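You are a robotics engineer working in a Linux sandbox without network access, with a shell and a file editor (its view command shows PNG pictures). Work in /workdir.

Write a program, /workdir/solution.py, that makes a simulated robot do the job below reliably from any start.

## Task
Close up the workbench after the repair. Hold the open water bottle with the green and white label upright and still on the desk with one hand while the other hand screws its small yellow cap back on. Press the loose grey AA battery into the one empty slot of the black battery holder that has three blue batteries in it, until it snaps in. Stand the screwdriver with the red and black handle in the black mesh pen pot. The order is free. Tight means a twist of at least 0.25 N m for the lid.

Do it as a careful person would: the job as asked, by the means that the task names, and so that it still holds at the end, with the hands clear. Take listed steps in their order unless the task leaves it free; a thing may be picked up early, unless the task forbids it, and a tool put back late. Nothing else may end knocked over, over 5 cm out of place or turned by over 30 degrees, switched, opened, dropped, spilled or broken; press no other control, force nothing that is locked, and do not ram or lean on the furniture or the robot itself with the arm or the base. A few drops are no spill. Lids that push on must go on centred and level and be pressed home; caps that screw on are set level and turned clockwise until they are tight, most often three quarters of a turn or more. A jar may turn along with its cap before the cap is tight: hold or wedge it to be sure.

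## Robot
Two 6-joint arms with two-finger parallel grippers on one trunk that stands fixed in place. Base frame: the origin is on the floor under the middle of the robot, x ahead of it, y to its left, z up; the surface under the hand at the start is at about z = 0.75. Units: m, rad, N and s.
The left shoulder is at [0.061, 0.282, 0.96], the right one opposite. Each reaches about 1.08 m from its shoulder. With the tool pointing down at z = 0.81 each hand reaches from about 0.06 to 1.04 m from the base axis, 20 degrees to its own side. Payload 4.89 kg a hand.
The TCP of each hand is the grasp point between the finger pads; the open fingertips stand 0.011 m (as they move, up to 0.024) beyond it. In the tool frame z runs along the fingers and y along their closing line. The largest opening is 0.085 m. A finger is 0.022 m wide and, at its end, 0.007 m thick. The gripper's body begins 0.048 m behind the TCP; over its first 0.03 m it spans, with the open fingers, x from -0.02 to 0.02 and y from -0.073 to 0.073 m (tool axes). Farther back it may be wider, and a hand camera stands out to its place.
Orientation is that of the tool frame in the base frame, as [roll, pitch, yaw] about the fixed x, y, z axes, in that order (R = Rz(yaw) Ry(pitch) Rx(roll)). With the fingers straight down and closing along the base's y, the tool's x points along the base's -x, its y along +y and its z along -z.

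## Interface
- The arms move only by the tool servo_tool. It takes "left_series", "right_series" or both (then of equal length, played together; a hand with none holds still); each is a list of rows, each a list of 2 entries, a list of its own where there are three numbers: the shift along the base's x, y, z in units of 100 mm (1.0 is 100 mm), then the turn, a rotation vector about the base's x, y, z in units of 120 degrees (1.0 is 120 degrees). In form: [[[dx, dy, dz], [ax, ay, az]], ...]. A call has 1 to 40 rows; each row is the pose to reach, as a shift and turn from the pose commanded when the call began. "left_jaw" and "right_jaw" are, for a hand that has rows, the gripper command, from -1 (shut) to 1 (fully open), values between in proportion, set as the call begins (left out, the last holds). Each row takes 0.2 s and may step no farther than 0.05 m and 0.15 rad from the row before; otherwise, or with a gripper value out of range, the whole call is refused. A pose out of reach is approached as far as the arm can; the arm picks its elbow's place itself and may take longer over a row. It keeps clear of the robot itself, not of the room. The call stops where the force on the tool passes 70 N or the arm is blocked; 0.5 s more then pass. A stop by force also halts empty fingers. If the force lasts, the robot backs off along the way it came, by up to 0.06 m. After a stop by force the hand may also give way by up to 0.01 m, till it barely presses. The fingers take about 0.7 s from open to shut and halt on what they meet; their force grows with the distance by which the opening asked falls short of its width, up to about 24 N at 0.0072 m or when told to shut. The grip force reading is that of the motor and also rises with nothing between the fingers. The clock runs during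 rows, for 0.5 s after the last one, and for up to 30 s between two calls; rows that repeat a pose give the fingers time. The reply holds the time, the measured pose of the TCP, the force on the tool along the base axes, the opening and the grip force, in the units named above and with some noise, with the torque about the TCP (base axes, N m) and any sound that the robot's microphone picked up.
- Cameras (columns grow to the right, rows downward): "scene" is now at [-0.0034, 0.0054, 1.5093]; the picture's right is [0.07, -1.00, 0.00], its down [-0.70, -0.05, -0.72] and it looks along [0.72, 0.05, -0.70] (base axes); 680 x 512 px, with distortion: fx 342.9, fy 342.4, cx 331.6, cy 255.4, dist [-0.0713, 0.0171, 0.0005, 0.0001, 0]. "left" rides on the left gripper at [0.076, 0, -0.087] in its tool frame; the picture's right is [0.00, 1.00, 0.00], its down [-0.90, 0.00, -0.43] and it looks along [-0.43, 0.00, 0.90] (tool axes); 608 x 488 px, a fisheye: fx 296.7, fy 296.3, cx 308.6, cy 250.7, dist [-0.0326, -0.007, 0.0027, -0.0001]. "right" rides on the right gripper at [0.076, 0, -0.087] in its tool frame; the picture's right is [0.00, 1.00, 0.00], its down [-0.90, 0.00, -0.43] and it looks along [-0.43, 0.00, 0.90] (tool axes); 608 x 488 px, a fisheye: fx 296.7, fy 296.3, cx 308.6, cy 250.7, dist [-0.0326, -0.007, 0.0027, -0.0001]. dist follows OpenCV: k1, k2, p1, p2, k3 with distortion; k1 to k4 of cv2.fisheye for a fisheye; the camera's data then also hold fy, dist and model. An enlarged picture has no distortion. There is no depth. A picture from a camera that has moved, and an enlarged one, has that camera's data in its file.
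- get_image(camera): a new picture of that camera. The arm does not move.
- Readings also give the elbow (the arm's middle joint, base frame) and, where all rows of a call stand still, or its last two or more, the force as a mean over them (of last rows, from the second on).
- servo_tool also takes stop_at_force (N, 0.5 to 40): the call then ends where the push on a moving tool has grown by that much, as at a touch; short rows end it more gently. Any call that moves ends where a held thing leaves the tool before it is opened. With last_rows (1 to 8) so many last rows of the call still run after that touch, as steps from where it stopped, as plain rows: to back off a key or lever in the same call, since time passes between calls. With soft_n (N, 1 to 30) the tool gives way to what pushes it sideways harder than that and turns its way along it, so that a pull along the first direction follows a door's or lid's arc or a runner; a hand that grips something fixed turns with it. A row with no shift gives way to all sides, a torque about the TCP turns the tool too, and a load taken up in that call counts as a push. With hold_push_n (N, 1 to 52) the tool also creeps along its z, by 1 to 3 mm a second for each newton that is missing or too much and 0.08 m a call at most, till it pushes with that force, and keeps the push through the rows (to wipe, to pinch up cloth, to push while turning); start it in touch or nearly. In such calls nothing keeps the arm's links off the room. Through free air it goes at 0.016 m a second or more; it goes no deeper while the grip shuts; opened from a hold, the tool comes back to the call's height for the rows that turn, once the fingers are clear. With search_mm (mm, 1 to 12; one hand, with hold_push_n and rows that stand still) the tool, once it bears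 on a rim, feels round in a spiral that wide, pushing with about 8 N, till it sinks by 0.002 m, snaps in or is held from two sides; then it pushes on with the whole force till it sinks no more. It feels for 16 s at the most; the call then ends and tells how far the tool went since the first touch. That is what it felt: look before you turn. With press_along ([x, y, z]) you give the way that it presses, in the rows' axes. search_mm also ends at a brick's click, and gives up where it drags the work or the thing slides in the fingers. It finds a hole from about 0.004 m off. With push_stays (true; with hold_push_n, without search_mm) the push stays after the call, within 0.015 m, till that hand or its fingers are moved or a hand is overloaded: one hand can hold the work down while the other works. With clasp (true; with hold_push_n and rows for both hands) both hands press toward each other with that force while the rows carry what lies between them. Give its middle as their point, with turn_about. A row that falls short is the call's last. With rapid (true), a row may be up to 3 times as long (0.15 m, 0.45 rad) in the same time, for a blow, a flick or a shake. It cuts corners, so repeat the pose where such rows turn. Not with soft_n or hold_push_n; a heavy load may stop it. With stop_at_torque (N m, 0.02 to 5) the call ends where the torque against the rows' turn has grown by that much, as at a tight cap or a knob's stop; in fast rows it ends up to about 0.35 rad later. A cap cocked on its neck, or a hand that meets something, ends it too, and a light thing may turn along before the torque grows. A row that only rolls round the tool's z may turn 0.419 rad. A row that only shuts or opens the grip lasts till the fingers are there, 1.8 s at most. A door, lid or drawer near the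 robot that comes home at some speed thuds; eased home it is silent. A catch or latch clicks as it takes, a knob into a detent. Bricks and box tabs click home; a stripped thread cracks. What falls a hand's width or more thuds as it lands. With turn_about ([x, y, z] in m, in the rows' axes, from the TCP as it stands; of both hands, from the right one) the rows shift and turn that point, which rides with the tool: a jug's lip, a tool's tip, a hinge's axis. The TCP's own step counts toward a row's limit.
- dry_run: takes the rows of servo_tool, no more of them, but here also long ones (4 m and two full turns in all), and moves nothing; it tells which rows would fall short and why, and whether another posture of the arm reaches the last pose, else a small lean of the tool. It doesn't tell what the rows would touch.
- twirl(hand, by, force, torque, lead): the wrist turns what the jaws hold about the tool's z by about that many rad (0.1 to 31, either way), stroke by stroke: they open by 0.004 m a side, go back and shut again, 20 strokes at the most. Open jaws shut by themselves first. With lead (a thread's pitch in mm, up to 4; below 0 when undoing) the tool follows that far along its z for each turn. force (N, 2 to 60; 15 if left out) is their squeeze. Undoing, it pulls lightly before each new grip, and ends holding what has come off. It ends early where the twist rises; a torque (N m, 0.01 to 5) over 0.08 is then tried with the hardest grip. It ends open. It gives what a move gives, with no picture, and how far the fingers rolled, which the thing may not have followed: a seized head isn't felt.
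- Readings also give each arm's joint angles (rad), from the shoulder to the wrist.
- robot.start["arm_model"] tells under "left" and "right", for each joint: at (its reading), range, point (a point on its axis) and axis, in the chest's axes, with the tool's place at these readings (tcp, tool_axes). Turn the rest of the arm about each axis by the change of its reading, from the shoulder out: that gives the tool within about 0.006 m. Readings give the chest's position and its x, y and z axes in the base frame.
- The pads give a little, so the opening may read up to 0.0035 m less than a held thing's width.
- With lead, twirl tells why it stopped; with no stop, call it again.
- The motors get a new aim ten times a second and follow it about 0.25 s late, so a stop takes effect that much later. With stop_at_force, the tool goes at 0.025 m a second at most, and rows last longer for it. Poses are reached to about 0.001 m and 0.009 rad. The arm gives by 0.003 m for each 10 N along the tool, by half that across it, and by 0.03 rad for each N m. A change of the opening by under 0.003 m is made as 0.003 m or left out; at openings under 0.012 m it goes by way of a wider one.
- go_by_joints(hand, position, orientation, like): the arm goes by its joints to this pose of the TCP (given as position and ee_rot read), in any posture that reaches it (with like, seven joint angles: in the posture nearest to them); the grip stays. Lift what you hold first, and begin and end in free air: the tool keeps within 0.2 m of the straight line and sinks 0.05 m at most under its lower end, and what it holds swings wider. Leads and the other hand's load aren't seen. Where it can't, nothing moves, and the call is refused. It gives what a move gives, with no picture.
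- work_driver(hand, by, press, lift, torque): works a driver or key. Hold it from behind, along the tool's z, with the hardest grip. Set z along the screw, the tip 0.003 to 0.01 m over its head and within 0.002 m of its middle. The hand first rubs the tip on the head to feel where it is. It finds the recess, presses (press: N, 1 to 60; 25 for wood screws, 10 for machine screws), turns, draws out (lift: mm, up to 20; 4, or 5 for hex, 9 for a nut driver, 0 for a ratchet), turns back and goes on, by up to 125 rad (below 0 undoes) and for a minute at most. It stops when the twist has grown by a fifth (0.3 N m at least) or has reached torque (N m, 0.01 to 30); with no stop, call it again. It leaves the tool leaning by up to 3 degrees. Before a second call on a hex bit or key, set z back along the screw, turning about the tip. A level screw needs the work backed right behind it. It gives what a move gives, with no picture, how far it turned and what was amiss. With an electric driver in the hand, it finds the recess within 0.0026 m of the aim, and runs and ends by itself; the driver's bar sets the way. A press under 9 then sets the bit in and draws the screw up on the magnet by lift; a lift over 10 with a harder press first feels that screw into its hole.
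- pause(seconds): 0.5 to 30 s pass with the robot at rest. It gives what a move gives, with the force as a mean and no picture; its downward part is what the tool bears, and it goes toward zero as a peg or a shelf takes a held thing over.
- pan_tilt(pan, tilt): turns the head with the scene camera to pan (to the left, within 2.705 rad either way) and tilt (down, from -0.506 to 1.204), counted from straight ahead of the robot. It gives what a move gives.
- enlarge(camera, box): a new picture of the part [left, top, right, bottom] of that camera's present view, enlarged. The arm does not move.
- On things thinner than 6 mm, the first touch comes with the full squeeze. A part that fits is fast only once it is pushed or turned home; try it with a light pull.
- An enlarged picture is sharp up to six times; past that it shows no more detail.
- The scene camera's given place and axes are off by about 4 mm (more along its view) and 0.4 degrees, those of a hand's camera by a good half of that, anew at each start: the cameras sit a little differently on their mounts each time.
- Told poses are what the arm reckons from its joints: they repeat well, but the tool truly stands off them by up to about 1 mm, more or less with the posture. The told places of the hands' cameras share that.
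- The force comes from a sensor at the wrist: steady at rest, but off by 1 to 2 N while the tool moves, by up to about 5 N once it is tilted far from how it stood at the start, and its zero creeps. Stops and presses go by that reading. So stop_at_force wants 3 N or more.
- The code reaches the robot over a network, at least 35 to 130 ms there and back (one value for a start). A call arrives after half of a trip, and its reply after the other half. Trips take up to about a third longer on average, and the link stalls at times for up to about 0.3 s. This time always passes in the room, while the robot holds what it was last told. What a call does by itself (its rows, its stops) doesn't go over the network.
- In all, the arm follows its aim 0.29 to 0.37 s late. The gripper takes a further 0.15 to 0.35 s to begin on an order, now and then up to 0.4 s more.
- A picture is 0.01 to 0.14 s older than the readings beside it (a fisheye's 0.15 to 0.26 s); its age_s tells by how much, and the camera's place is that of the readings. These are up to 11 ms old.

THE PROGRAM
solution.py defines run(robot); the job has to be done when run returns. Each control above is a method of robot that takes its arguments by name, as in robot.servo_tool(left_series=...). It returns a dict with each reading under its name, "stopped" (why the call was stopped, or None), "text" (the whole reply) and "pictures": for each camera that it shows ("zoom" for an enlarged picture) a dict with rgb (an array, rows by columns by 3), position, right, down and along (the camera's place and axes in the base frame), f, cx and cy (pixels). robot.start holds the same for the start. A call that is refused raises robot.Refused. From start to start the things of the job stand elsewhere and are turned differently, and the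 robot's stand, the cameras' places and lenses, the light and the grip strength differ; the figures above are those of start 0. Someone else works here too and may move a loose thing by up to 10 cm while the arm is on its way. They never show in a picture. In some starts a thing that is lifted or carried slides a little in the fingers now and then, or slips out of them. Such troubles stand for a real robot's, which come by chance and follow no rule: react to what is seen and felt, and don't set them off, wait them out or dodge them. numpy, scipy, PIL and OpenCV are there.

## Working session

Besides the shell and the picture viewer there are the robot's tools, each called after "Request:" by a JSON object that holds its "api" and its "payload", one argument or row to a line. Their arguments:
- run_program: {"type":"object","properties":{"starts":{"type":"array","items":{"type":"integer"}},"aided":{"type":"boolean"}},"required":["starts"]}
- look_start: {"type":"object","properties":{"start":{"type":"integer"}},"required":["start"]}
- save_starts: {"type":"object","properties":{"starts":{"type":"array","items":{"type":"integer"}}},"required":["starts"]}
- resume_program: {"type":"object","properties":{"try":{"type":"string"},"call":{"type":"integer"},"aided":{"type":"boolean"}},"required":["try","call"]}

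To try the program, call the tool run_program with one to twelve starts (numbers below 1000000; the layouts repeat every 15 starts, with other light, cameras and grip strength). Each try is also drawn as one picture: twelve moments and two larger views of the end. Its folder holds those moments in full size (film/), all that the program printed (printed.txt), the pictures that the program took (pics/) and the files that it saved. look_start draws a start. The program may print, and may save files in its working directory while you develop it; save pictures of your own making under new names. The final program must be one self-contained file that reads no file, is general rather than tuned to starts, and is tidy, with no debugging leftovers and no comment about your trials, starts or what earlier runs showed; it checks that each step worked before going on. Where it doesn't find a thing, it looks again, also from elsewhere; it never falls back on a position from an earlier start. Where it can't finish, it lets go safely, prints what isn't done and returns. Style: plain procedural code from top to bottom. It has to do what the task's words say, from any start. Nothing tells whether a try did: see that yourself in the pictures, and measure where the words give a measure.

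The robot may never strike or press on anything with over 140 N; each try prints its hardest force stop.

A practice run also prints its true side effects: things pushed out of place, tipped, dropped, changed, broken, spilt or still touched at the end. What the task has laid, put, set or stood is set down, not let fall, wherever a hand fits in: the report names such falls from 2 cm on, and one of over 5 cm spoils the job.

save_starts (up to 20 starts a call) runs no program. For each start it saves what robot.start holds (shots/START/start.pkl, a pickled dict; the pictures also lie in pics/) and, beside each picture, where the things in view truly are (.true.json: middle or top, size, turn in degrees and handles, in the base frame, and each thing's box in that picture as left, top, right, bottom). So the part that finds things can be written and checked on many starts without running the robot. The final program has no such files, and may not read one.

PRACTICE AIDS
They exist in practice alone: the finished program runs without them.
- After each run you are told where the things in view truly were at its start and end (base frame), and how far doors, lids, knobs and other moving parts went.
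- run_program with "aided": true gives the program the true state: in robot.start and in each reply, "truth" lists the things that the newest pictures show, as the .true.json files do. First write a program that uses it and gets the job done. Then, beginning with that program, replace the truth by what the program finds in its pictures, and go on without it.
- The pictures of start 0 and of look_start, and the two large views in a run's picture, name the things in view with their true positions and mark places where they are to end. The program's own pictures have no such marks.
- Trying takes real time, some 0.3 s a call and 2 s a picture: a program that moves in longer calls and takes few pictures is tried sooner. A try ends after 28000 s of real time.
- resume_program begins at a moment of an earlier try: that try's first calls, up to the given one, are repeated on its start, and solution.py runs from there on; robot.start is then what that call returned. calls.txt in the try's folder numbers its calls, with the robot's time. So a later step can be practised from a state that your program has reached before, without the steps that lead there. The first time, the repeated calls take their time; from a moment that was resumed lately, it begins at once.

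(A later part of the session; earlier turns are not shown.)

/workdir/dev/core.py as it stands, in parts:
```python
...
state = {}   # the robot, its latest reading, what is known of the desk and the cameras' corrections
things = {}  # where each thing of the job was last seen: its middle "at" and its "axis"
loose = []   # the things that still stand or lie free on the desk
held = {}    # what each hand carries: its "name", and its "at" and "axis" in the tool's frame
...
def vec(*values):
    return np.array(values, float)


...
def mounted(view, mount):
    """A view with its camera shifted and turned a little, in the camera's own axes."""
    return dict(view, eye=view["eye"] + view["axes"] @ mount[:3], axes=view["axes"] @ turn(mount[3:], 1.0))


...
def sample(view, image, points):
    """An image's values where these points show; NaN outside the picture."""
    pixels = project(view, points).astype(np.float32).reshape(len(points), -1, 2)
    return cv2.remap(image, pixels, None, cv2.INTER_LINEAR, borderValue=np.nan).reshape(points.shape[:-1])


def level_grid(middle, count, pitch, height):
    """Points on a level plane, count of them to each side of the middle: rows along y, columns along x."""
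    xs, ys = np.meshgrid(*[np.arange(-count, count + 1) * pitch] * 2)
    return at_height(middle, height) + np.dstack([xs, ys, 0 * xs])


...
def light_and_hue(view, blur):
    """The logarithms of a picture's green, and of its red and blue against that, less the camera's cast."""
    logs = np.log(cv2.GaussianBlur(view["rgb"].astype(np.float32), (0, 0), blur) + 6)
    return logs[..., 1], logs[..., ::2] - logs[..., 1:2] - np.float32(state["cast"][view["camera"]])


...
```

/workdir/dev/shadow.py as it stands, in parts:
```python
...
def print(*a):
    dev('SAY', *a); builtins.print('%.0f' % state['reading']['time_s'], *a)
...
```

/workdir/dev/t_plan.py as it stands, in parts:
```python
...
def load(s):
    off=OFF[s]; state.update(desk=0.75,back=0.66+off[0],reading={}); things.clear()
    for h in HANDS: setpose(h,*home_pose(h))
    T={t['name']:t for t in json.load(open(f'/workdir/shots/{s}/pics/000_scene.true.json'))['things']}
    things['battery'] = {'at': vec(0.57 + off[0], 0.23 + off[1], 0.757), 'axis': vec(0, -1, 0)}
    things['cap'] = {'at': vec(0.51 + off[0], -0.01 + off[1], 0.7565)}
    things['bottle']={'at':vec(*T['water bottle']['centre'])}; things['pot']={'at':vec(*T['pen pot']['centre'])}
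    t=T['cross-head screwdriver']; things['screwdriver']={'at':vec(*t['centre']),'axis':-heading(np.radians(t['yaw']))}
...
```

```bash
cd /workdir && cat dev/p3_track.py dev/p3_look.py
```

```text
# ---------------------------------------------------------------- following a thing in the fingers

# The part of each thing that is watched, as a cylinder (its ends along the axis and its radius),
# and the colour difference that shows its outline or its print whatever the light.
WATCHED = {"cap": (-CAP_HEIGHT / 2, CAP_HEIGHT / 2, CAP_RADIUS, (0, 1, -1)),
           "battery": (-0.025, 0.025, CELL_RADIUS, (0, 1, -1)),
           "screwdriver": (-0.062, -0.002, 0.0085, (1, -1, 0))}
USUAL_SLIDE = vec(0.004, 0.002, 0.004, 0.12)


def edges(view, name, blur):
    """The edges of a thing's colour in a picture, all brought to about one strength."""
    tint = view["rgb"].astype(np.float32) @ np.float32(WATCHED[name][3])
    band = cv2.GaussianBlur(tint, (0, 0), blur) - cv2.GaussianBlur(tint, (0, 0), 2.5 * blur)
    return band / np.sqrt(cv2.GaussianBlur(band ** 2, (0, 0), 3 * blur) + 30.0)


def in_tool(view, p, frame):
    return dict(view, eye=frame.T @ (view["eye"] - p), axes=frame.T @ view["axes"])


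def watched_points(view, name, thing):
    """Where the picture's rays meet a held thing; of the plain cap, only those along its outline."""
    first, last, radius, _ = WATCHED[name]
    height, width = view["rgb"].shape[:2]
    ways = rays(view, np.mgrid[0:width:4, 0:height:4].reshape(2, -1).T.astype(float))
    depths = (thing["at"] - view["eye"]) @ view["axes"][:, 2] + np.arange(-0.05, 0.05, 0.0005)
    offsets = (view["eye"] - thing["at"] + ways[:, None] * depths[:, None]).astype(np.float32)
    along = offsets @ thing["axis"]
    out = np.linalg.norm(np.cross(offsets, thing["axis"]), axis=2) - radius
    rounded = (out + along - last) / np.sqrt(2) + 0.0016
    outside = np.max([out, first - along, along - last, rounded], axis=0)
    nearest = outside.min(axis=1)
    step, used = (outside < 0).argmax(axis=1), nearest < -0.001
    if name == "cap":
        step, used = outside.argmin(axis=1), abs(nearest + 0.0003) < 0.0012
    return (thing["at"] + offsets[np.arange(len(ways)), step])[used, None]


def slid(points, slide):
    """Points of a held thing after it slid (x, y, z) and swung about the closing line at the fingertips."""
    pivot = vec(0, 0, 0.018)
    return (points - pivot) @ turn(vec(0, 1, 0), slide[3]).T + pivot + slide[:3]


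def slide_between(before, after, name, thing):
    """How a held thing has slid between two pictures, and how well (up to 1) they then agree."""
    points = watched_points(before, name, thing)
    tries = np.mgrid[-2.5:2.6:0.2, -1.2:1.3:0.4, -1.5:1.6:1.5, -1.5:1.6:1.5].reshape(4, -1).T
    for blur in (4.0, 2.5, 1.6):
        wanted, seen = sample(before, edges(before, name, blur), points).ravel(), edges(after, name, blur)

        def misfit(size):
            found = sample(after, seen, slid(points, size * USUAL_SLIDE)).ravel()
            return np.append(np.nan_to_num(found - wanted, nan=1.0) / np.sqrt(len(points)), 0.1 * size)

        def slopes(size):
            return np.column_stack([(misfit(size + step) - misfit(size - step)) / 0.04 for step in 0.02 * np.eye(4)])

        tries = [least_squares(misfit, size, slopes, max_nfev=15).x
                 for size in sorted(tries, key=lambda size: np.sum(misfit(size) ** 2))[:4]]
    size = min(tries, key=lambda size: np.sum(misfit(size) ** 2))
    return size * USUAL_SLIDE, 1 - np.sum(misfit(size) ** 2) / (2 * np.nanvar(wanted))


def rim_darkness(view, end, outward):
    """How plainly an end of the battery has the dark rim that only its minus end has round the metal."""
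    across = unit(np.cross(UP, outward))
    angles = np.radians(np.arange(-110, 111, 10))[:, None]
    spokes = np.sin(angles) * across + np.cos(angles) * np.cross(across, outward)
    circles = np.array([radius * spokes for radius in (0.0042, 0.0063, 0.0082)])
    light = np.log(cv2.GaussianBlur(view["rgb"][..., 0].astype(np.float32), (0, 0), 0.7) + 6)
    contrasts = []
    for out, aside in np.mgrid[-0.003:0.0031:0.00015, -0.002:0.0021:0.0003].reshape(2, -1).T:
        metal, rim, beside = sample(view, light, end + out * outward + aside * across + circles)
        contrasts.append(np.percentile(np.nan_to_num(np.minimum(metal, beside) - rim), 30))
    return max(contrasts)


# ---------------------------------------------------------------- looking round the desk

ANY_SIDE = np.radians(np.arange(0, 360, 20))
LOOK_HEIGHT = 0.36


def look_down(hand, spot, sides=ANY_SIDE):
    """Hold the hand high over a spot, its camera toward one of these bearings, and take a wide picture."""
    p, facing = at_height(spot, LOOK_HEIGHT), pose(hand)[1][:, 0]
    options = [(wrist_cost(hand, p, tool_frame(side)) + 0.002 * (1 - facing @ heading(side)), [(p, tool_frame(side))])
               for side in sides]
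    _, room, poses = choose(hand, options, FULL_OPENING, surroundings(hand))
    require(room > 0, f"the {hand} hand cannot get over the desk there")
    travel(hand, *poses[0])
    return hand_view(hand, at_height(spot, 0.0), 0.27)


def tour(x, ys, swings=(0.0,)):
    """Wide pictures from a row of places, each taken by the hand on that side; yields each with its place."""
    for hand in HANDS:
        mine = [y for y in ys if (y > np.mean(ys)) == (hand == "left")]
        for index, y in enumerate(sorted(mine, key=lambda y: -y * SIDE[hand])):
            swing = swings[index % len(swings)] * SIDE[hand]
            yield look_down(hand, vec(x, y, 0), [np.pi + swing]), vec(x, y, 0)
        go_home(hand)


def map_desk(views):
    """From the bare wood: where the clutter begins, how far the free strip runs and where things can be laid."""
    middle = vec(0.5, 0.0, 0.0)
    grid = level_grid(middle, 140, 0.005, 0.0)
    flats = np.array([level_map(view, np.float32(np.linalg.norm(light_and_hue(view, 3)[1] - WOOD, axis=2) < 0.09),
                                middle, 140, 0.005, 0.0) for view in views])
    seen = np.isfinite(flats).sum(axis=0)
    wood = np.nan_to_num(flats).sum(axis=0) / np.maximum(seen, 1)
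    share = wood.sum(axis=0) / np.maximum((seen > 0).sum(axis=0), 100)
    fullest = np.convolve(share, np.ones(21), "same").argmax()
    require(share[fullest] > 0.3, "the desk was not found")
    end = fullest + np.argmax(share[fullest:] < 0.65 * np.median(share[max(fullest - 10, 0):fullest + 11]))
    wood[:, end:] = 0
    bare = cv2.distanceTransform(np.uint8(wood > 0.4), cv2.DIST_L2, 3) * 0.005 > 0.06
    require(bare.any(), "the desk has no free stretch")
    state.update(back=grid[0, end - 1, 0], bare=grid[::6, ::6][bare[::6, ::6]])
    state["strip"] = grid[bare][:, 1].min() + 0.06, grid[bare][:, 1].max() - 0.04


def best_finds(looks, names, reach=0.27):
    """Note the surest find of each thing in these views; gives the names of those not found."""
    sureness = dict.fromkeys(names, 1.0)
    for view, spot in looks:
        for name in names:
            if sureness[name] < 1.7:
                sure, thing = detect(view, name, spot, reach)
                if sure > sureness[name]:
                    sureness[name], things[name] = sure, thing
    return [name for name in names if sureness[name] == 1.0]


def strip_tour(depth, swings):
    return list(tour(state["back"] - depth, np.linspace(*state["strip"], 6), swings))


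def search_further(names):
    """Look for things that the first tour missed: with the head, then along the strip's front and back."""
    if names:
        spots = [vec(state["back"] - 0.17, y, state["desk"]) for y in np.linspace(*state["strip"], 4)]
        views = [head_view(spot, 0.22) for spot in spots]
        balance(views)
        names = best_finds(zip(views, spots), names)
    for depth, swings in ((0.24, (0.7, -0.7)), (0.04, (-0.7, 0.7))):
        if names:
            names = best_finds(strip_tour(depth, swings), names)
    for name in names:
        print(f"The {name} was not found.")


def survey():
    """Learn the cameras' casts and mounts, the desk's free strip and the places of the loose things."""
    first = [view for view, _ in tour(0.44, (0.40, 0.13, -0.13, -0.40))]
    for hand in HANDS:
        balance([view for view in first if view["camera"] == hand])
    map_desk(first)
    looks = strip_tour(0.15, (0.0, 1.2, -1.2))
    for hand in HANDS:
        mine = [(view, spot) for view, spot in looks if view["camera"] == hand]
        views = [view for view in first if view["camera"] == hand] + [view for view, _ in mine]
        state["mount"][hand] = fit_mount(views, np.mean([spot for _, spot in mine], axis=0))
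    looks = [(mounted(view, state["mount"][view["camera"]]), spot) for view, spot in looks]
    search_further(best_finds(looks, loose))


def find_holder():
    """Go over the clutter, row by row, till the holder shows."""
    for depth, swing in ((0.2, 0.0), (0.05, 0.6), (0.22, -0.6)):
        for look in tour(state["back"] + depth, (0.36, 0.12, -0.12, -0.36), (swing,)):
            if not best_finds([look], ["holder"]):
                return go_home(look[0]["camera"])
    require(False, "the battery holder was not found")


def glance(view, name):
    """Bring a thing's place up to date if this wide picture shows it, there or moved; tells if it does."""
    for reach in (0.01, 0.14):
        sure, thing = detect(view, name, things[name]["at"], reach)
        if sure > 1:
            things[name] = thing
            return True
    return False


def sight(hand, name):
    """Place a thing exactly, from where the hand is; tells if it was seen."""
    for wide_first in (False, True):
        if wide_first and not glance(hand_view(hand, things[name]["at"], 0.16), name):
            return False
        sure, thing = detect(hand_view(hand, things[name]["at"], SPAN[name] + 0.02), name, things[name]["at"], 0.008)
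        if sure > 0.7:
            things[name] = thing
            return True
    return False


def has_moved(hand, name):
    """Whether a thing shows somewhere else than where it was last placed."""
    was = things[name]
    if sight(hand, name) and level_distance(was["at"], things[name]["at"]) > 0.008:
        return True
    things[name] = was
    return False


def overlook(hand, name, sides=ANY_SIDE):
    """Go high over a thing, and bring its place and those of its neighbours up to date."""
    require(name in things, f"the {name} was not found")
    for _ in range(3):
        spot = things[name]["at"]
        view = look_down(hand, spot, sides)
        for other in things:
            if other != name and other in loose and level_distance(things[other]["at"], spot) < 0.3:
                glance(view, other)
        require(glance(view, name) or sight(hand, name), f"the {name} is no longer there")
        if level_distance(things[name]["at"], spot) < 0.04:
            break


def watch(hand, name, busy):
    """Bring a hand to where its camera sees a thing past the other arm, in each of that arm's busy poses."""
    target = things[name]["at"]
    around = surroundings(hand)
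    around["other"] = np.vstack([around["other"]] + [body_balls(OTHER[hand], *place, FULL_OPENING) for place in busy])
    options = []
    for side, way, distance in np.mgrid[2.1:4.3:1.05, 0:6.2:np.pi / 6, 0.06:0.31:0.06].reshape(3, -1).T:
        p, frame = at_height(target + distance * heading(way), LOOK_HEIGHT), tool_frame(side)
        eye = p + frame @ LENS_PLACE
        across, down, along = (target - eye) @ frame @ LENS_AXES
        if abs(across) < along and abs(down) < 0.8 * along:
            line = np.c_[np.linspace(eye, target, 20), np.linspace(0, 0.03, 20)][4:-2]
            own = np.vstack([hand_balls(p, frame, reading(hand, "opening")), load_balls(hand, p, frame)])
            hidden = max(-gap_between(line, np.vstack([around["other"], own])), -gap_to_posts(line, posts([name])), 0)
            options.append((wrist_cost(hand, p, frame) + 0.03 * level_distance(eye, target) + 0.4 * hidden, [(p, frame)]))
    _, room, poses = choose(hand, options, FULL_OPENING, around)
    require(room > 0, f"the {hand} hand has no place to watch the {name} from")
    travel(hand, *poses[0])
```

```bash
cd /workdir && cat dev/p4_jobs.py
```

```text
# ---------------------------------------------------------------- taking, carrying and putting down

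WIDTH = {"cap": 2 * CAP_RADIUS, "battery": 2 * CELL_RADIUS, "screwdriver": 0.021}


def in_fingers(p, frame, thing):
    """A thing's middle and axis in the tool's frame, once the fingers have centred it."""
    between = vec(1, 0, 1)
    return {"at": frame.T @ (thing["at"] - p) * between, "axis": unit(frame.T @ thing["axis"] * between)}


def carried(hand):
    """The middle and axis of what a hand carries, in the base frame."""
    p, frame = pose(hand)
    return {"at": p + frame @ held[hand]["at"], "axis": frame @ held[hand]["axis"]}


def pose_for(thing, at, axis, closing):
    """The tool's pose that brings a thing in the fingers to a place and axis, the fingers closing along a line."""
    closing, y = unit(closing - axis * (axis @ closing)), vec(0, 1, 0)
    frame = (np.column_stack([axis, closing, np.cross(axis, closing)])
             @ np.array([thing["axis"], y, np.cross(thing["axis"], y)]))
    return at - frame @ thing["at"], frame


def level_pose(thing, at, axis):
    """The same for a long thing that is to lie level, with the fingers pointing down."""
    return min((pose_for(thing, at, axis, sign * np.cross(UP, axis)) for sign in (1, -1)), key=lambda place: place[1][2, 2])


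def tip_height(hand):
    """How high the lowest corner of the fingertips is over the desk."""
    p, frame = pose(hand)
    return p[2] + finger_reach(reading(hand, "opening")) * frame[2, 2] - 0.011 * abs(frame[2, 0]) - state["desk"]


def holds(hand, name):
    return abs(reading(hand, "opening") - WIDTH[name]) < 0.005 and reading(hand, "grip_force") > 8


def close_view(hand, name, thing):
    p, frame = pose(hand)
    middle = thing["at"] + np.mean(WATCHED[name][:2]) * thing["axis"]
    return in_tool(hand_view(hand, p + frame @ middle, 0.04), p, frame)


def grip(hand, name, thing):
    """Shut the fingers on a thing and note how it looks between them."""
    set_jaw(hand, 0.0)
    require(holds(hand, name), f"the fingers missed the {name}")
    first = in_fingers(*pose(hand), thing)
    held[hand] = dict(first, name=name, first=first, view=close_view(hand, name, first))
    things.pop(name, None)


def follow(hand):
    """Make sure that a hand still has its thing, and measure how far that has slid since it was gripped."""
    name, first = held[hand]["name"], held[hand]["first"]
    require(holds(hand, name), f"the {name} slipped out")
    slide, agreement = slide_between(held[hand]["view"], close_view(hand, name, first), name, first)
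    require(agreement > 0.45, f"the {name} has shifted too far in the fingers")
    held[hand].update(at=slid(first["at"], slide), axis=turn(vec(0, 1, 0), slide[3]) @ first["axis"])


def let_go(hand, play_room):
    """Open the fingers, first barely so that the thing settles between them."""
    width = WIDTH[held.pop(hand)["name"]]
    set_jaw(hand, width + 0.004)
    set_jaw(hand, width + play_room)


def grasp_options(hand, name):
    """Ways to take a thing off the desk, each with the poses that lead in."""
    thing = things[name]
    point = thing["at"]
    if name == "cap":
        ways = [(side, lean, 0.0005 * abs(lean)) for side in ANY_SIDE for lean in (0, 10, -10, 20, -20, 30)]
    elif name == "battery":
        ways = [(bearing(sign * thing["axis"]), lean, 0.008 * (sign > 0 or lean > 0) + 0.0003 * abs(lean))
                for sign in (-1, 1) for lean in (0, -12, 12, 30, 40, 50, 60)]
    else:
        point = point - 0.050 * thing["axis"]
        ways = [(bearing(thing["axis"]), lean, 0.0004 * abs(40 - lean)) for lean in (50, 40, 30, 15, 0)]
        ways += [(bearing(-thing["axis"]), lean, 0.0004 * (45 + lean)) for lean in (-25, -15, 0)]
    options = []
    for side, lean, cost in ways:
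        for roll in (0.0, 0.2, -0.2) if name == "screwdriver" else (0.0,):
            frame = turn(heading(side), roll) @ tool_frame(side, np.radians(lean))
            corner = 0.011 * abs(frame[2, 0]) + (WIDTH[name] / 2 + 0.014) * abs(frame[2, 1])
            depth = (point[2] - state["desk"] - 0.0025 - corner) / -frame[2, 2]
            p = point + frame[:, 2] * (depth - finger_reach(WIDTH[name]))
            poses = [(p - frame[:, 2] * back, frame) for back in (0.0, 0.04, 0.08)]
            options.append((cost + 0.08 * abs(roll) + wrist_cost(hand, p, frame), poses))
    return options


def plan_grasp(hand, name):
    """The best grasp; a thing that lies right at the clutter has itself shown that there is room there."""
    around = surroundings(hand, ignore=[name])
    around["back"] = max(around["back"], things[name]["at"][0] + 0.05)
    return choose(hand, grasp_options(hand, name), WIDTH[name] + 0.02, around)


def pick_up(hand, name):
    """Take a thing off the desk, looking at it again on the way down, and lift it a little."""
    set_jaw(hand, WIDTH[name] + 0.02)
    overlook(hand, name)
    _, room, poses = plan_grasp(hand, name)
    require(room > 0, f"there is no room to take the {name}")
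    travel(hand, *poses[-1])
    planned, wanted = things[name]["at"], in_fingers(*poses[0], things[name])
    for back in (0.025, 0.015):
        require(sight(hand, name) and level_distance(things[name]["at"], planned) < 0.012, f"the {name} has moved")
        p, frame = pose_for(wanted, things[name]["at"], things[name]["axis"], poses[0][1][:, 1])
        settle(hand, p - back * frame[:, 2], frame)
    if feel_towards(hand, p, force=6.0, step=0.005):
        require(np.linalg.norm(pose(hand)[0] - p) < 0.005, f"the fingers met something beside the {name}")
        withdraw(hand, 0.002)
    grip(hand, name, things[name])
    move(hand, pose(hand)[0] + 0.025 * UP, step=0.008)
    follow(hand)


def put_down(hand):
    """Lay what a hand carries on the nearest open stretch of desk where it can be taken again."""
    name, here = held[hand]["name"], carried(hand)
    around, options = surroundings(hand), []
    spots = [spot for spot in state["bare"] if gap_to_posts(np.array([[*spot, 0.0]]), around["posts"]) > 0.05]
    for spot in sorted(spots, key=lambda spot: level_distance(spot, here["at"]))[:40]:
        at = at_height(spot, MIDDLE_HEIGHT[name])
        for way in map(heading, np.radians(np.arange(0, 360, 45))):
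            p, frame = pose_for(held[hand], at, UP, way) if name == "cap" else level_pose(held[hand], at, way)
            poses = [(p, frame), (p - 0.05 * frame[:, 2], frame), (p + 0.04 * UP, frame)]
            if name == "battery":
                poses.insert(1, (at + 0.02 * UP, tool_frame(bearing(-way))))
            cost = 0.02 * level_distance(spot, here["at"]) + 0.001 * (1 - frame[:, 1] @ pose(hand)[1][:, 1])
            options.append((cost + wrist_cost(hand, p, frame), poses))
    _, room, poses = choose(hand, options, WIDTH[name] + 0.02, around)
    require(room > 0, f"there is no room to put the {name} down")
    travel(hand, *poses[-1])
    require(feel_towards(hand, poses[0][0] - 0.015 * UP), "the desk was not felt")
    laid = carried(hand)
    things[name] = {"at": at_height(laid["at"], MIDDLE_HEIGHT[name]),
                    "axis": UP if name == "cap" else heading(bearing(laid["axis"]))}
    let_go(hand, 0.016)
    withdraw(hand, 0.05)


def touch_top(hand, spot, height, frame):
    """Come down with the fingers shut on a top that should be about this high; gives its height."""
    set_jaw(hand, 0.0)
    p = at_height(spot, height + finger_reach(0.0))
    settle(hand, p + 0.012 * UP, frame)
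    feel_towards(hand, p - 0.012 * UP, step=0.001)
    return tip_height(hand)


# ---------------------------------------------------------------- the bottle's cap

LOOSE_CAP_TOP = BOTTLE_HEIGHT + CAP_HEIGHT / 2
TIGHT = 0.34  # N m at the wrist: the twist asked for, and a margin


def plan_hold(hand):
    """The best way to take the bottle from the side, under the hand that will turn the cap."""
    bottle, options = things["bottle"]["at"], []
    for side in np.radians(np.arange(0, 360, 10)):
        for dip in np.radians([14, 21, 28]):
            for camera_up in (False, True):
                frame = tool_frame(side, np.pi / 2 - dip) * (1 if camera_up else vec(-1, -1, 1))
                p = at_height(bottle, 0.11) - 0.003 * heading(side)
                poses = [(p - back * heading(side), frame) for back in (0.0, 0.04, 0.075)]
                poses.append((poses[-1][0] + 0.12 * UP, frame))
                options.append((wrist_cost(hand, p, frame) + 0.005 * dip * (1 + camera_up), poses))
    around = surroundings(hand, ignore=["bottle", "cap"])
    capping = [body_balls(OTHER[hand], at_height(bottle, BOTTLE_HEIGHT + 0.015), tool_frame(side), 0.04)
               for side in np.radians(np.arange(0, 360, 45))]
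    around["other"] = np.vstack([balls[4:23] for balls in capping] + [capping[0]])
    return choose(hand, options, FULL_OPENING, around)


def hold_bottle(hand):
    """Close a hand round the bottle while the other hand's camera watches that it stays where it was."""
    require(sight(OTHER[hand], "bottle"), "the bottle is no longer there")
    _, room, poses = plan_hold(hand)
    require(room > 0, "there is no room to hold the bottle")
    watch(OTHER[hand], "bottle", poses)
    set_jaw(hand, FULL_OPENING)
    for place in (poses[3], poses[2]):
        travel(hand, *place)
        require(not has_moved(OTHER[hand], "bottle"), "the bottle has moved")
    state["steady"] = hand
    require(not feel_towards(hand, poses[0][0], step=0.005), "the hand met something beside the bottle")
    settle(hand, *poses[0])
    set_jaw(hand, 2 * BOTTLE_RADIUS + 0.003)
    require(set_jaw(hand, 2 * BOTTLE_RADIUS - 0.011) > 2 * BOTTLE_RADIUS - 0.008, "the fingers missed the bottle")


def let_go_of_bottle():
    hand, state["steady"] = state["steady"], None
    set_jaw(hand, max(2 * BOTTLE_RADIUS + 0.003, reading(hand, "opening")))
    set_jaw(hand, FULL_OPENING)
    p, frame = pose(hand)
    move(hand, p - 0.075 * heading(bearing(frame[:, 2])), step=0.01)


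def over_neck(hand):
    """Bring the hand upright over the held bottle and place the neck exactly."""
    options = []
    for frame in map(tool_frame, ANY_SIDE):
        poses = [(at_height(things["bottle"]["at"], BOTTLE_HEIGHT + up), frame) for up in (0.02, 0.085)]
        options.append((wrist_cost(hand, *poses[0]), poses))
    _, room, poses = choose(hand, options, WIDTH["cap"] + 0.016, surroundings(hand, ignore=["bottle"]))
    require(room > 0, "there is no room over the bottle")
    travel(hand, *poses[1])
    require(sight(hand, "bottle"), "the bottle's neck was not seen")
    return at_height(things["bottle"]["at"], BOTTLE_HEIGHT), poses[1][1]


def set_cap_on(hand):
    """Set the cap level on the neck, feeling round for it if it comes down on the rim."""
    for _ in range(3):
        neck, upright = over_neck(hand)
        for up in (0.025, 0.012):
            follow(hand)
            p, frame = pose_for(held[hand], neck, UP, upright[:, 1])
            settle(hand, p + up * UP, frame)
        require(feel_towards(hand, p - 0.007 * UP, step=0.001), "the bottle's neck was not felt")
        follow(hand)
        if carried(hand)["at"][2] - neck[2] > 0.003:
            hold_still(hand, hold_push_n=6, search_mm=5, press_along=[0, 0, -1])
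            follow(hand)
        if carried(hand)["at"][2] - neck[2] < 0.003:
            let_go(hand, 0.012)
            loose.remove("cap")
            move(hand, pose(hand)[0] + 0.035 * UP)
            return neck, upright
        move(hand, pose(hand)[0] + 0.03 * UP, step=0.008)
    require(False, "the cap would not sit on the neck")


def straddle_cap(hand, neck):
    """From a touch on the cap's top, open the fingers and lower them to its sides."""
    frame = tool_frame(bearing(pose(hand)[1][:, 0]))
    top = tip_height(hand)
    move(hand, pose(hand)[0] + 0.004 * UP)
    set_jaw(hand, WIDTH["cap"] + 0.012)
    settle(hand, at_height(neck, top - 0.0105 + finger_reach(WIDTH["cap"])), frame)


def tighten(hand):
    """Turn the cap on by small steps till the wrist feels that it is tight; tells if it got there."""
    rest = reading(hand, "torque")[2]
    set_jaw(hand, 0.0)
    for _ in range(30):
        if reading(hand, "torque")[2] - rest >= TIGHT:
            return True
        p, frame = pose(hand)
        play(hand, [(p, turn(UP, -0.012) @ frame)] * 3)
    return False


def screw_cap_down(hand, neck, frame):
    """Screw the cap tight and check that it went down the thread; one that did not is taken off again."""
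    before = touch_top(hand, neck, LOOSE_CAP_TOP, frame)
    if before < LOOSE_CAP_TOP - 0.008:
        loose.append("cap")
        require(False, "the cap is not on the bottle")
    straddle_cap(hand, neck)
    for _ in range(3):
        command("twirl", hand=hand, by=7.0, force=12, torque=0.08, lead=3.0)
        tight = tighten(hand)
        set_jaw(hand, WIDTH["cap"] + 0.012)
        if tight:
            break
    withdraw(hand, 0.025)
    after = touch_top(hand, neck, LOOSE_CAP_TOP, tool_frame(bearing(pose(hand)[1][:, 0])))
    if tight and (before - after > 0.0015 or after < LOOSE_CAP_TOP - 0.002):
        return withdraw(hand, 0.05)
    straddle_cap(hand, neck)
    command("twirl", hand=hand, by=-9.0, force=20, lead=-3.0)
    grip(hand, "cap", {"at": pose(hand)[0] - (finger_reach(WIDTH["cap"]) - 0.004) * UP, "axis": UP})
    if feel_towards(hand, pose(hand)[0] + 0.02 * UP, force=6.0):
        let_go(hand, 0.012)
    else:
        loose.append("cap")
    require(False, "the cap did not screw down")


def cap_bottle():
    require("bottle" in things, "the bottle was not found")
    steady = "left" if plan_hold("left")[0] > plan_hold("right")[0] - 0.008 else "right"
    hand = OTHER[steady]
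    if "cap" in loose:
        pick_up(hand, "cap")
    overlook(hand, "bottle")
    hold_bottle(steady)
    screw_cap_down(hand, *(set_cap_on(hand) if "cap" in loose else over_neck(hand)))


# ---------------------------------------------------------------- the battery

CELL_TOP = 0.019  # where the fingertips meet the batteries that are home in the holder


def take_battery(hand):
    """Take the battery with the fingers upright and its minus end toward the camera; else lay it down to try anew."""
    other_end = 1.0
    for _ in range(4):
        pick_up(hand, "battery")
        upright = pose(hand)[1][2, 0] < 0.1
        if upright:
            battery = carried(hand)
            near = np.sign(held[hand]["axis"][0])
            end = battery["at"] + near * battery["axis"] * CELL_LENGTH / 2
            rim = rim_darkness(hand_view(hand, end, 0.02), end, near * battery["axis"])
            minus = rim > min(0.25, other_end + 0.08)
            for record in (held[hand], held[hand]["first"]):
                record["axis"] = record["axis"] * (-near if minus else near)
            if minus:
                return
            other_end = rim
        put_down(hand)
    require(False, "the battery's ends could not be told apart")


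def lay_in_slot(hand):
    """Lower the battery into the slot, shifting it lengthwise if it comes down on an end wall."""
    overlook(hand, "holder", [bearing(-things["holder"]["axis"])])
    for shift in (0.0, 0.0025, -0.0025, 0.0):
        follow(hand)
        slot = things["holder"]
        move(hand, *level_pose(held[hand], at_height(slot["at"], 0.07) + 0.035 * slot["axis"], slot["axis"]))
        require(sight(hand, "holder") and level_distance(things["holder"]["at"], slot["at"]) < 0.012,
                "the holder has moved")
        slot = things["holder"]
        for height in (0.045, 0.034):
            follow(hand)
            p, frame = level_pose(held[hand], at_height(slot["at"], height) + shift * slot["axis"], slot["axis"])
            settle(hand, p, frame)
        require(feel_towards(hand, p - 0.022 * UP, step=0.001), "the holder was not felt")
        if min(tip_height(hand) - CELL_TOP, carried(hand)["at"][2] - state["desk"] - 0.0235) < 0.0018:
            break
    move(hand, pose(hand)[0] + 0.001 * UP)
    let_go(hand, 0.008)
    loose.remove("battery")
    move(hand, pose(hand)[0] + 0.03 * UP)


def press_home(hand):
    """Press the battery till it snaps in; one that lies askew is taken out again."""
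    slot = things["holder"]
    frame = tool_frame(bearing(-slot["axis"]))
    top = touch_top(hand, slot["at"], CELL_TOP + 0.005, frame)
    for force in (16, 26, 36):
        if CELL_TOP + 0.002 < top < CELL_TOP + 0.008:
            hold_still(hand, 10, hold_push_n=force)
            top = tip_height(hand)
    withdraw(hand, 0.012)
    if abs(top - CELL_TOP) <= 0.002:
        return
    loose.append("battery")
    require(top > CELL_TOP, "the battery is not in the slot")
    set_jaw(hand, WIDTH["battery"] + 0.016)
    feel_towards(hand, at_height(slot["at"], CELL_TOP + finger_reach(WIDTH["battery"])), step=0.001)
    withdraw(hand, 0.0015)
    grip(hand, "battery", {"at": at_height(slot["at"], top - CELL_RADIUS), "axis": slot["axis"]})
    require(False, "the battery lay askew in the slot")


def fit_battery():
    if "holder" not in things:
        find_holder()
    hand = "left" if things["holder"]["at"][1] > 0 else "right"
    if "battery" in loose:
        take_battery(hand)
        lay_in_slot(hand)
    else:
        look_down(hand, things["holder"]["at"], [bearing(-things["holder"]["axis"])])
    press_home(hand)


# ---------------------------------------------------------------- the screwdriver


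def plan_pot(hand, thing):
    """The best way to lower a screwdriver, held like this, tip first and leaning a little into the pot."""
    floor, options = at_height(things["pot"]["at"], 0.004), []
    rim = np.array([[floor[0], floor[1], POT_RADIUS, POT_HEIGHT]])
    for side in np.radians(np.arange(0, 360, 45)):
        axis = -(UP * np.cos(0.22) + heading(side) * np.sin(0.22))
        for closing in map(heading, ANY_SIDE):
            p, frame = pose_for(thing, floor - axis * DRIVER_LENGTH / 2, axis, closing)
            poses = [(p, frame), (p + 0.06 * UP, frame), (p - 0.05 * frame[:, 2], frame), (p + 0.125 * UP, frame)]
            if gap_to_posts(hand_balls(p, frame, 0.045), rim) > 0.004:
                options.append((wrist_cost(hand, p, frame) + 0.01 * (1 + frame[2, 2]), poses))
    return choose(hand, options, 0.045, surroundings(hand, ignore=["screwdriver", "pot"]))


def screwdriver_worth(hand):
    """How well a hand could both take the screwdriver and stand it in the pot."""
    worth, _, poses = plan_grasp(hand, "screwdriver")
    return min(worth, plan_pot(hand, in_fingers(*poses[0], things["screwdriver"]))[0])


def red_over_pot(hand):
    """Whether the hand's camera sees the screwdriver's red handle over the pot's rim."""
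    middle = at_height(things["pot"]["at"], POT_HEIGHT)
    view = hand_view(hand, middle, 0.07)
    red = [level_map(view, colours(view)["red"], middle, 55, 0.001, height) for height in np.arange(0.085, 0.125, 0.004)]
    return np.nan_to_num(red).max() > 0.5


def stand_screwdriver():
    require("screwdriver" in things and "pot" in things, "the screwdriver or the pot was not found")
    hand = "left" if screwdriver_worth("left") > screwdriver_worth("right") + 0.005 else "right"
    pick_up(hand, "screwdriver")
    overlook(hand, "pot")
    follow(hand)
    _, room, poses = plan_pot(hand, held[hand])
    require(room > 0, "there is no room at the pot")
    watch(OTHER[hand], "pot", poses)
    travel(hand, *poses[-1])
    p, frame = poses[0]
    middle, axis = p + frame @ held[hand]["at"], frame @ held[hand]["axis"]
    follow(hand)
    p, frame = pose_for(held[hand], middle, axis, frame[:, 1])
    settle(hand, p + 0.12 * UP, frame)
    require(not has_moved(OTHER[hand], "pot"), "the pot has moved")
    touched = feel_towards(hand, p - 0.015 * UP, step=0.005)
    require(touched and pose(hand)[0][2] - p[2] < 0.012, "the screwdriver did not reach the pot's floor")
    require(not has_moved(OTHER[hand], "pot"), "the pot has moved")
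    let_go(hand, 0.025)
    state["potted"] = True
    withdraw(hand, 0.06)
    require(red_over_pot(hand) or red_over_pot(OTHER[hand]), "the screwdriver was not seen in the pot")
    loose.remove("screwdriver")


# ---------------------------------------------------------------- the whole job


def clear_hand(hand):
    """Let go of the bottle or put down what the hand still carries, and take the hand out of the way."""
    if hand == state["steady"]:
        let_go_of_bottle()
        return go_home(hand)
    if hand in held and not holds(hand, held[hand]["name"]):
        del held[hand]
    if hand not in held and reading(hand, "opening") > 0.003 and reading(hand, "grip_force") > 8:
        set_jaw(hand, reading(hand, "opening") + 0.012)
    p, frame = pose(hand)
    if p[2] < state["desk"] + 0.26 and frame[2, 2] < -0.1:
        move(hand, at_height(p, 0.28), step=0.015)
    if hand in held:
        put_down(hand)
    go_home(hand)


def clear_hands():
    """Clear both hands, the one at the bottle last, and each once more if it was hindered."""
    waiting = sorted(HANDS, key=lambda hand: hand == state["steady"])
    for hand in waiting * 2:
        try:
            if hand in waiting:
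                clear_hand(hand)
                waiting.remove(hand)
        except (RuntimeError, state["robot"].Refused) as trouble:
            print(f"While clearing the hands: {trouble}.")


def run(robot):
    state.update(robot=robot, reading=robot.start, desk=0.75, back=0.45, steady=None, potted=False,
                 mount={hand: np.zeros(6) for hand in HANDS}, cast={camera: np.zeros(2) for camera in HANDS + ("scene",)})
    things.clear()
    held.clear()
    loose[:] = ["bottle", "pot", "cap", "battery", "screwdriver"]
    jobs = [("find the things", survey), ("cap the bottle", cap_bottle), ("fit the battery", fit_battery),
            ("stand the screwdriver in the pot", stand_screwdriver)]
    tries, upset = dict.fromkeys([words for words, _ in jobs], 0), False
    clear_hands()
    while jobs and tries[jobs[0][0]] < 5:
        words, job = jobs.pop(0)
        tries[words] += 1
        try:
            if upset and job is not survey:
                search_further(best_finds(strip_tour(0.15, (0.0,)), loose))
            job()
            upset = False
        except (RuntimeError, robot.Refused) as trouble:
            print(f"Could not yet {words}: {trouble}.")
            jobs.insert(0 if job is survey else len(jobs), (words, job))
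            upset = True
        clear_hands()
    for words, _ in jobs:
        print(f"Not done: {words}.")
```

```bash
cd /workdir && cat dev/shadow.py build.sh; cat runs/017_start0/printed.txt | tail -30
```

```text
# ---- development only: logs against the truth, never used for control
import pickle, builtins, time, sys, traceback
LOG = []
def dev(*a):
    with open('dev.txt', 'a') as f:
        builtins.print('%6.1f' % state['reading']['time_s'], *a, file=f)
def print(*a):
    dev('SAY', *a); builtins.print('%.0f' % state['reading']['time_s'], *a)
NAMES = {'bottle': 'water bottle', 'cap': 'lid', 'pot': 'pen pot', 'screwdriver': 'cross-head screwdriver', 'battery': 'AA battery', 'holder': "spare holder's second slot"}
TRUE = {}
def mm(v): return np.round(np.asarray(v) * 1000, 1)
_command = command
def command(name, **arguments):
    reply = _command(name, **arguments)
    if 'truth' in reply and reply.get('pictures'):
        state['truth'] = reply['truth']
        for key, full in NAMES.items():
            ts = [t for t in reply['truth'] if t['name'] == full]
            if key == 'battery':
                ts = [t for t in ts if key not in TRUE and t['centre'][2] < 0.7585 and t['centre'][1] > 0 or key in TRUE and t['centre'][1] > -0.3]
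            if ts:
                t = min(ts, key=lambda t: np.linalg.norm(np.array(t['centre']) - TRUE[key]['centre']) if key in TRUE else 0)
                if key in TRUE and key not in [h['name'] for h in held.values()] and np.linalg.norm(np.array(t['centre']) - TRUE[key]['centre']) > 0.006:
                    dev('TRUE MOVE', key, TRUE[key]['centre'], 'seen at %.0f' % TRUE[key]['t'], '->', t['centre'], t['yaw'], t['tilt'])
                TRUE[key] = dict(t, t=state['reading']['time_s'], n=state.get('n', 0) + 1)
        state['n'] = state.get('n', 0) + 1
    if 'left_position' in reply:
        notes = [l for l in reply['text'].split('\n') if not l.startswith(('left', 'right', 'chest', 'head', 'time_s'))]
        if notes or reply['stopped']:
            dev('   ', name, [n[:90] for n in notes])
    return reply
def fresh(name):
    return TRUE[name] if name in TRUE and TRUE[name]['n'] == state['n'] else None
_enlarged = enlarged
def enlarged(camera, middle, half):
    view = _enlarged(camera, middle, half)
    callers = [f.name for f in traceback.extract_stack()][::-1]
    tag = [c for c in callers if c not in ('enlarged', 'hand_view', 'head_view', '_close_view')][0].strip('_<>')
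    view['n'] = len(LOG)
    LOG.append(dict(tag=tag, callers=callers[:7], view={k: v for k, v in view.items() if k != 'rgb'}, truth=state.get('truth'), true={k: dict(v) for k, v in TRUE.items()},
                    poses={h: pose(h) for h in HANDS}, opening={h: float(reading(h, 'opening')) for h in HANDS}, time=state['reading']['time_s'], n=len(LOG), finds=[],
                    held={h: {k: v for k, v in x.items() if k != 'view'} for h, x in held.items()}))
    cv2.imwrite('v%03d_%s.png' % (len(LOG) - 1, tag), view['rgb'][:, :, ::-1])
    return view
_detect = detect
def detect(view, name, middle, reach):
    sure, thing = _detect(view, name, middle, reach)
    e = LOG[view['n']]; t = e['true'].get(name)
    e['finds'].append(dict(name=name, middle=middle, reach=reach, sure=sure, capped='cap' not in loose, **thing))
    if reach < 0.2 or sure > 0.9:
        err = mm((thing['at'] - t['centre'])[:2]) if t else None
        ang = (np.degrees(bearing(thing['axis'])) - t['yaw'] + 180 * (name == 'screwdriver') + 180) % 360 - 180 if t and name in TURNS else 0
        dev('find v%d' % view['n'], view['camera'][0], name, 'reach %.3f sure %.2f' % (reach, sure), 'err', err, '%.1f' % ang)
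    return sure, thing
_follow = follow
def follow(hand):
    _follow(hand)
    h = held[hand]; t = fresh(h['name']); c = carried(hand); p, fr = pose(hand)
    dev('follow v%d' % (len(LOG) - 1), h['name'], 'slid', mm(h['at'] - h['first']['at']), '%.1f deg q %.2f' % (np.degrees(state['slide'][0][3]), state['slide'][1]),
        'elev %.1f' % np.degrees(np.arcsin(c['axis'][2])), *(('err', mm(fr.T @ (c['at'] - t['centre'])), 'tilt', t['tilt'], 'at', t['centre']) if t else ()))
_slide_between = slide_between
def slide_between(*a):
    state['slide'] = _slide_between(*a)
    return state['slide']
def logged(name, show):
    inner = globals()[name]
    def outer(*a, **k):
        result = inner(*a, **k)
        dev(name, show(result, *a))
        return result
    outer.__name__ = name
    globals()[name] = outer
logged('fit_mount', lambda r, *a: (mm(LENS_AXES @ r[:3]), np.round(np.degrees(r[3:]), 2)))
logged('grain_matches', lambda r, *a: len(r))
logged('map_desk', lambda r, *a: (round(state['back'], 3), np.round(state['strip'], 2), len(state['bare']), {k: np.round(v, 2) for k, v in state['cast'].items()}))
logged('touch_top', lambda r, *a: mm(r))
logged('rim_darkness', lambda r, *a: round(r, 2))
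logged('red_over_pot', lambda r, *a: r)
logged('tighten', lambda r, h: (r, reading(h, 'torque'), reading(h, 'force')))
logged('feel_towards', lambda r, h, p: (r, mm(pose(h)[0] - p), 'tip', mm(tip_height(h)), 'held', mm(carried(h)['at'][2] - 0.75) if h in held else None))
logged('press_home', lambda r, h: mm(tip_height(h) - 0.012))
for _name in ('plan_grasp', 'plan_hold', 'plan_pot'):
    logged(_name, lambda r, h, *a: (h, 'room %.3f' % r[1], np.round(r[2][0][1][:, 2], 2) if r[2] else None, np.round(r[2][0][1][:, 0], 2) if r[2] else None))
for _name in ('survey', 'cap_bottle', 'fit_battery', 'stand_screwdriver', 'put_down'):
    logged(_name, lambda r, *a: 'DONE cpu %.0f' % time.process_time())
_run = run
def run(robot):
    try:
        _run(robot)
    finally:
        pickle.dump(dict(log=LOG, state={k: v for k, v in state.items() if k in ('mount', 'cast', 'back', 'strip', 'bare', 'desk')}), open('log.pkl', 'wb'))
#!/bin/sh
cd /workdir
cat dev/p1_base.py dev/p2_cam.py dev/p3_see.py dev/p3_track.py dev/p3_look.py dev/p4_jobs.py > dev/core.py
if [ "$1" = final ]; then cp dev/core.py solution.py; else cat dev/core.py dev/shadow.py $2 > solution.py; fi
python -m py_compile solution.py && wc -l solution.py
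296 Could not yet fit the battery: the left hand cannot get over the desk there.
313 While clearing the hands: the desk was not felt.
329 While clearing the hands: the desk was not felt.
495 The battery was not found.
581 While clearing the hands: the desk was not felt.
601 While clearing the hands: the desk was not felt.
603 Could not yet fit the battery: the battery was not found.
755 The battery was not found.
766 Could not yet fit the battery: the battery was not found.
912 The battery was not found.
924 Could not yet fit the battery: the battery was not found.
1070 The battery was not found.
1081 Could not yet fit the battery: the battery was not found.
1084 Not done: fit the battery.
```

View /workdir/runs/017_start0/film.png

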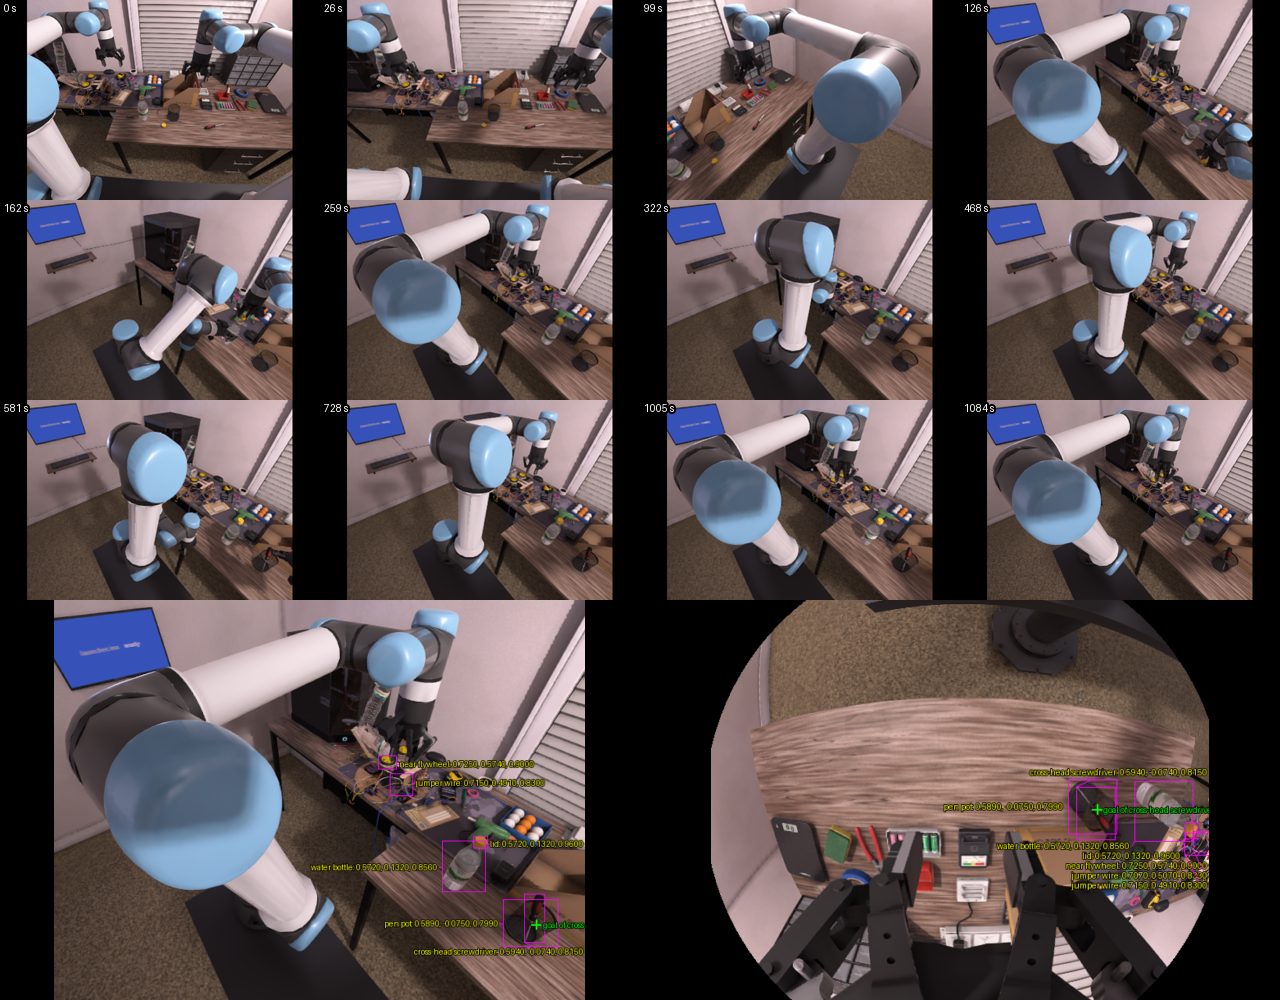

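```bash
cd /workdir && python -c "
import pickle, numpy as np
d=pickle.load(open('runs/017_start0/log.pkl','rb'))
s=d['state']; b=s['bare']; print(s['back'], s['strip']); 
import collections
for x in sorted(set(np.round(b[:,0],3))): print(x, np.round(sorted(b[np.isclose(b[:,0],x,atol=1e-3)][:,1]),2))
for e in d['log'][31:36]: print(e['tag'], e['time'], e['poses']['left'][0])
"; sed -n '/t=29[0-9]/,/t=33[0-9]/p' runs/017_start0/calls.txt | head; grep -n . runs/017_start0/calls.txt | sed -n 135,165p
```

```text
0.665 (np.float64(-0.6400000000000001), np.float64(0.66))
0.19 [0.62]
0.22 [0.56 0.59 0.62]
0.25 [0.26 0.29 0.32 0.35 0.38 0.41 0.44 0.47 0.5  0.53 0.56 0.59 0.62]
0.28 [0.26 0.29 0.32 0.35 0.38 0.41 0.44 0.47 0.5  0.53 0.56 0.59 0.62 0.65
 0.68]
0.31 [0.26 0.29 0.32 0.35 0.38 0.41 0.44 0.47 0.5  0.53 0.56 0.59 0.62 0.65
 0.68]
0.34 [0.41 0.44 0.47 0.5  0.53 0.56 0.59 0.62 0.65 0.68]
0.37 [0.41 0.44 0.47 0.5  0.53 0.56 0.59 0.62 0.65 0.68]
0.4 [0.44 0.47 0.5  0.53 0.56 0.59 0.62 0.65 0.68]
0.43 [-0.16 -0.13 -0.1  -0.07  0.44  0.47  0.5   0.53  0.56  0.59  0.62  0.65
  0.68]
0.46 [-0.7  -0.67 -0.64 -0.61 -0.58 -0.55 -0.52 -0.49 -0.46 -0.43 -0.4  -0.37
 -0.22 -0.19 -0.16 -0.13 -0.1   0.44  0.47  0.5   0.53  0.56  0.59  0.62
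  0.65  0.68]
0.49 [-0.7  -0.67 -0.64 -0.61 -0.58 -0.55 -0.52 -0.49 -0.46 -0.43 -0.22 -0.19
 -0.16 -0.13 -0.1   0.44  0.47  0.5   0.53  0.56  0.59  0.62  0.65  0.68]
0.52 [-0.7  -0.67 -0.64 -0.61 -0.58 -0.55 -0.52 -0.49 -0.46 -0.43 -0.22 -0.19
 -0.16  0.47  0.5   0.53  0.56  0.68]
0.55 [-0.7  -0.67 -0.64 -0.61 -0.58 -0.55 -0.52 -0.49 -0.46 -0.43 -0.22 -0.19
  0.53]
0.58 [-0.7  -0.67 -0.64 -0.61 -0.58 -0.55 -0.52 -0.49 -0.46 -0.43 -0.4  -0.28
 -0.25 -0.22]
close_view 293.9 [0.5677 0.2286 0.7774]
close_view 295.8 [0.5679 0.2288 0.8023]
take_battery 295.8 [0.5679 0.2288 0.8023]
look_down 334.3 [0.5153 0.6597 1.1099]
look_down 338.4 [0.5144 0.3997 1.1098]
135:135 338.4 s servo_tool
136:136 338.5 s enlarge
137:137 342.5 s servo_tool
138:138 342.6 s enlarge
139:139 346.4 s servo_tool
140:140 350.0 s servo_tool
141:141 350.1 s enlarge
142:142 353.7 s servo_tool
143:143 353.8 s enlarge
144:144 357.4 s servo_tool
145:145 357.5 s enlarge
146:146 361.1 s servo_tool
147:147 390.5 s pan_tilt
148:148 390.6 s enlarge
149:149 392.0 s pan_tilt
150:150 392.1 s enlarge
151:151 393.7 s pan_tilt
152:152 393.8 s enlarge
153:153 395.2 s pan_tilt
154:154 395.3 s enlarge
155:155 407.0 s servo_tool
156:156 407.0 s enlarge
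157:157 411.5 s servo_tool
158:158 411.5 s enlarge
159:159 418.0 s servo_tool
160:160 419.3 s servo_tool
161:161 419.4 s enlarge
162:162 424.6 s servo_tool
163:163 428.0 s servo_tool
164:164 428.1 s enlarge
165:165 432.5 s servo_tool
```

```bash
mkdir -p /tmp/w && cd /workdir && cat > dev/load.py <<'EOF'
# offline helper: load a shadow run's views into the core module
import pickle, sys, glob, cv2, numpy as np
sys.path.insert(0, '/workdir/dev')
import core as C
def load(run):
    run = glob.glob('/workdir/runs/%s*' % run)[0]
    d = pickle.load(open(run + '/log.pkl', 'rb'))
    C.state.update(d['state']); C.state.update(potted=False, steady=None)
    C.loose[:] = ["bottle", "pot", "cap", "battery", "screwdriver"]
    C.things.clear(); C.held.clear()
    for e in d['log']: e['file'] = glob.glob(run + '/v%03d_*.png' % e['n'])[0]
    return d['log']
def view(e, raw=False):
    v = dict(e['view'], rgb=cv2.imread(e['file'])[:, :, ::-1].copy())
    v.pop('colours', None)
    cam = v['camera']
    if cam == 'scene': return v
    p, fr = e['poses'][cam]
    v = dict(v, eye=p + fr @ C.LENS_PLACE, axes=fr @ C.LENS_AXES)
    return v if raw else C.mounted(v, C.state['mount'][cam])
EOF
cat > /tmp/w/d1.py <<'EOF'
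import sys; sys.path.insert(0,'/workdir/dev')
from load import *
L=load('017')
mid=C.vec(0.5,0,0)
rows=[]
for e in L[:4]:
    v=view(e,True)
    light,hue=C.light_and_hue(v,0.8)
    g=C.level_grid(mid,350,0.002,0.0)
    flat=C.sample(v,light,g)
    f=np.nan_to_num(flat)
    gx=cv2.Sobel(f,-1,1,0); gy=cv2.Sobel(f,-1,0,1)
    m=np.hypot(gx,gy)+0.05
    gx/=m; gy/=m
    B=lambda a: cv2.GaussianBlur(a,(0,0),6)
    coh=np.hypot(B(gx*gx-gy*gy),B(2*gx*gy))/(B(gx*gx+gy*gy)+1e-3)
    rgb=np.dstack([np.nan_to_num(C.sample(v,v['rgb'][...,k].astype(np.float32),g)) for k in (2,1,0)])
    o=lambda a: a[::-1,::-1].transpose(1,0,2)[220:560]
    rows.append(np.hstack([o(rgb),o(np.dstack([coh*255]*3))]))
cv2.imwrite('/tmp/w/a.png',cv2.resize(np.vstack(rows).astype(np.uint8),None,fx=0.8,fy=0.8))
EOF
python /tmp/w/d1.py
```

```text
(no output)
```

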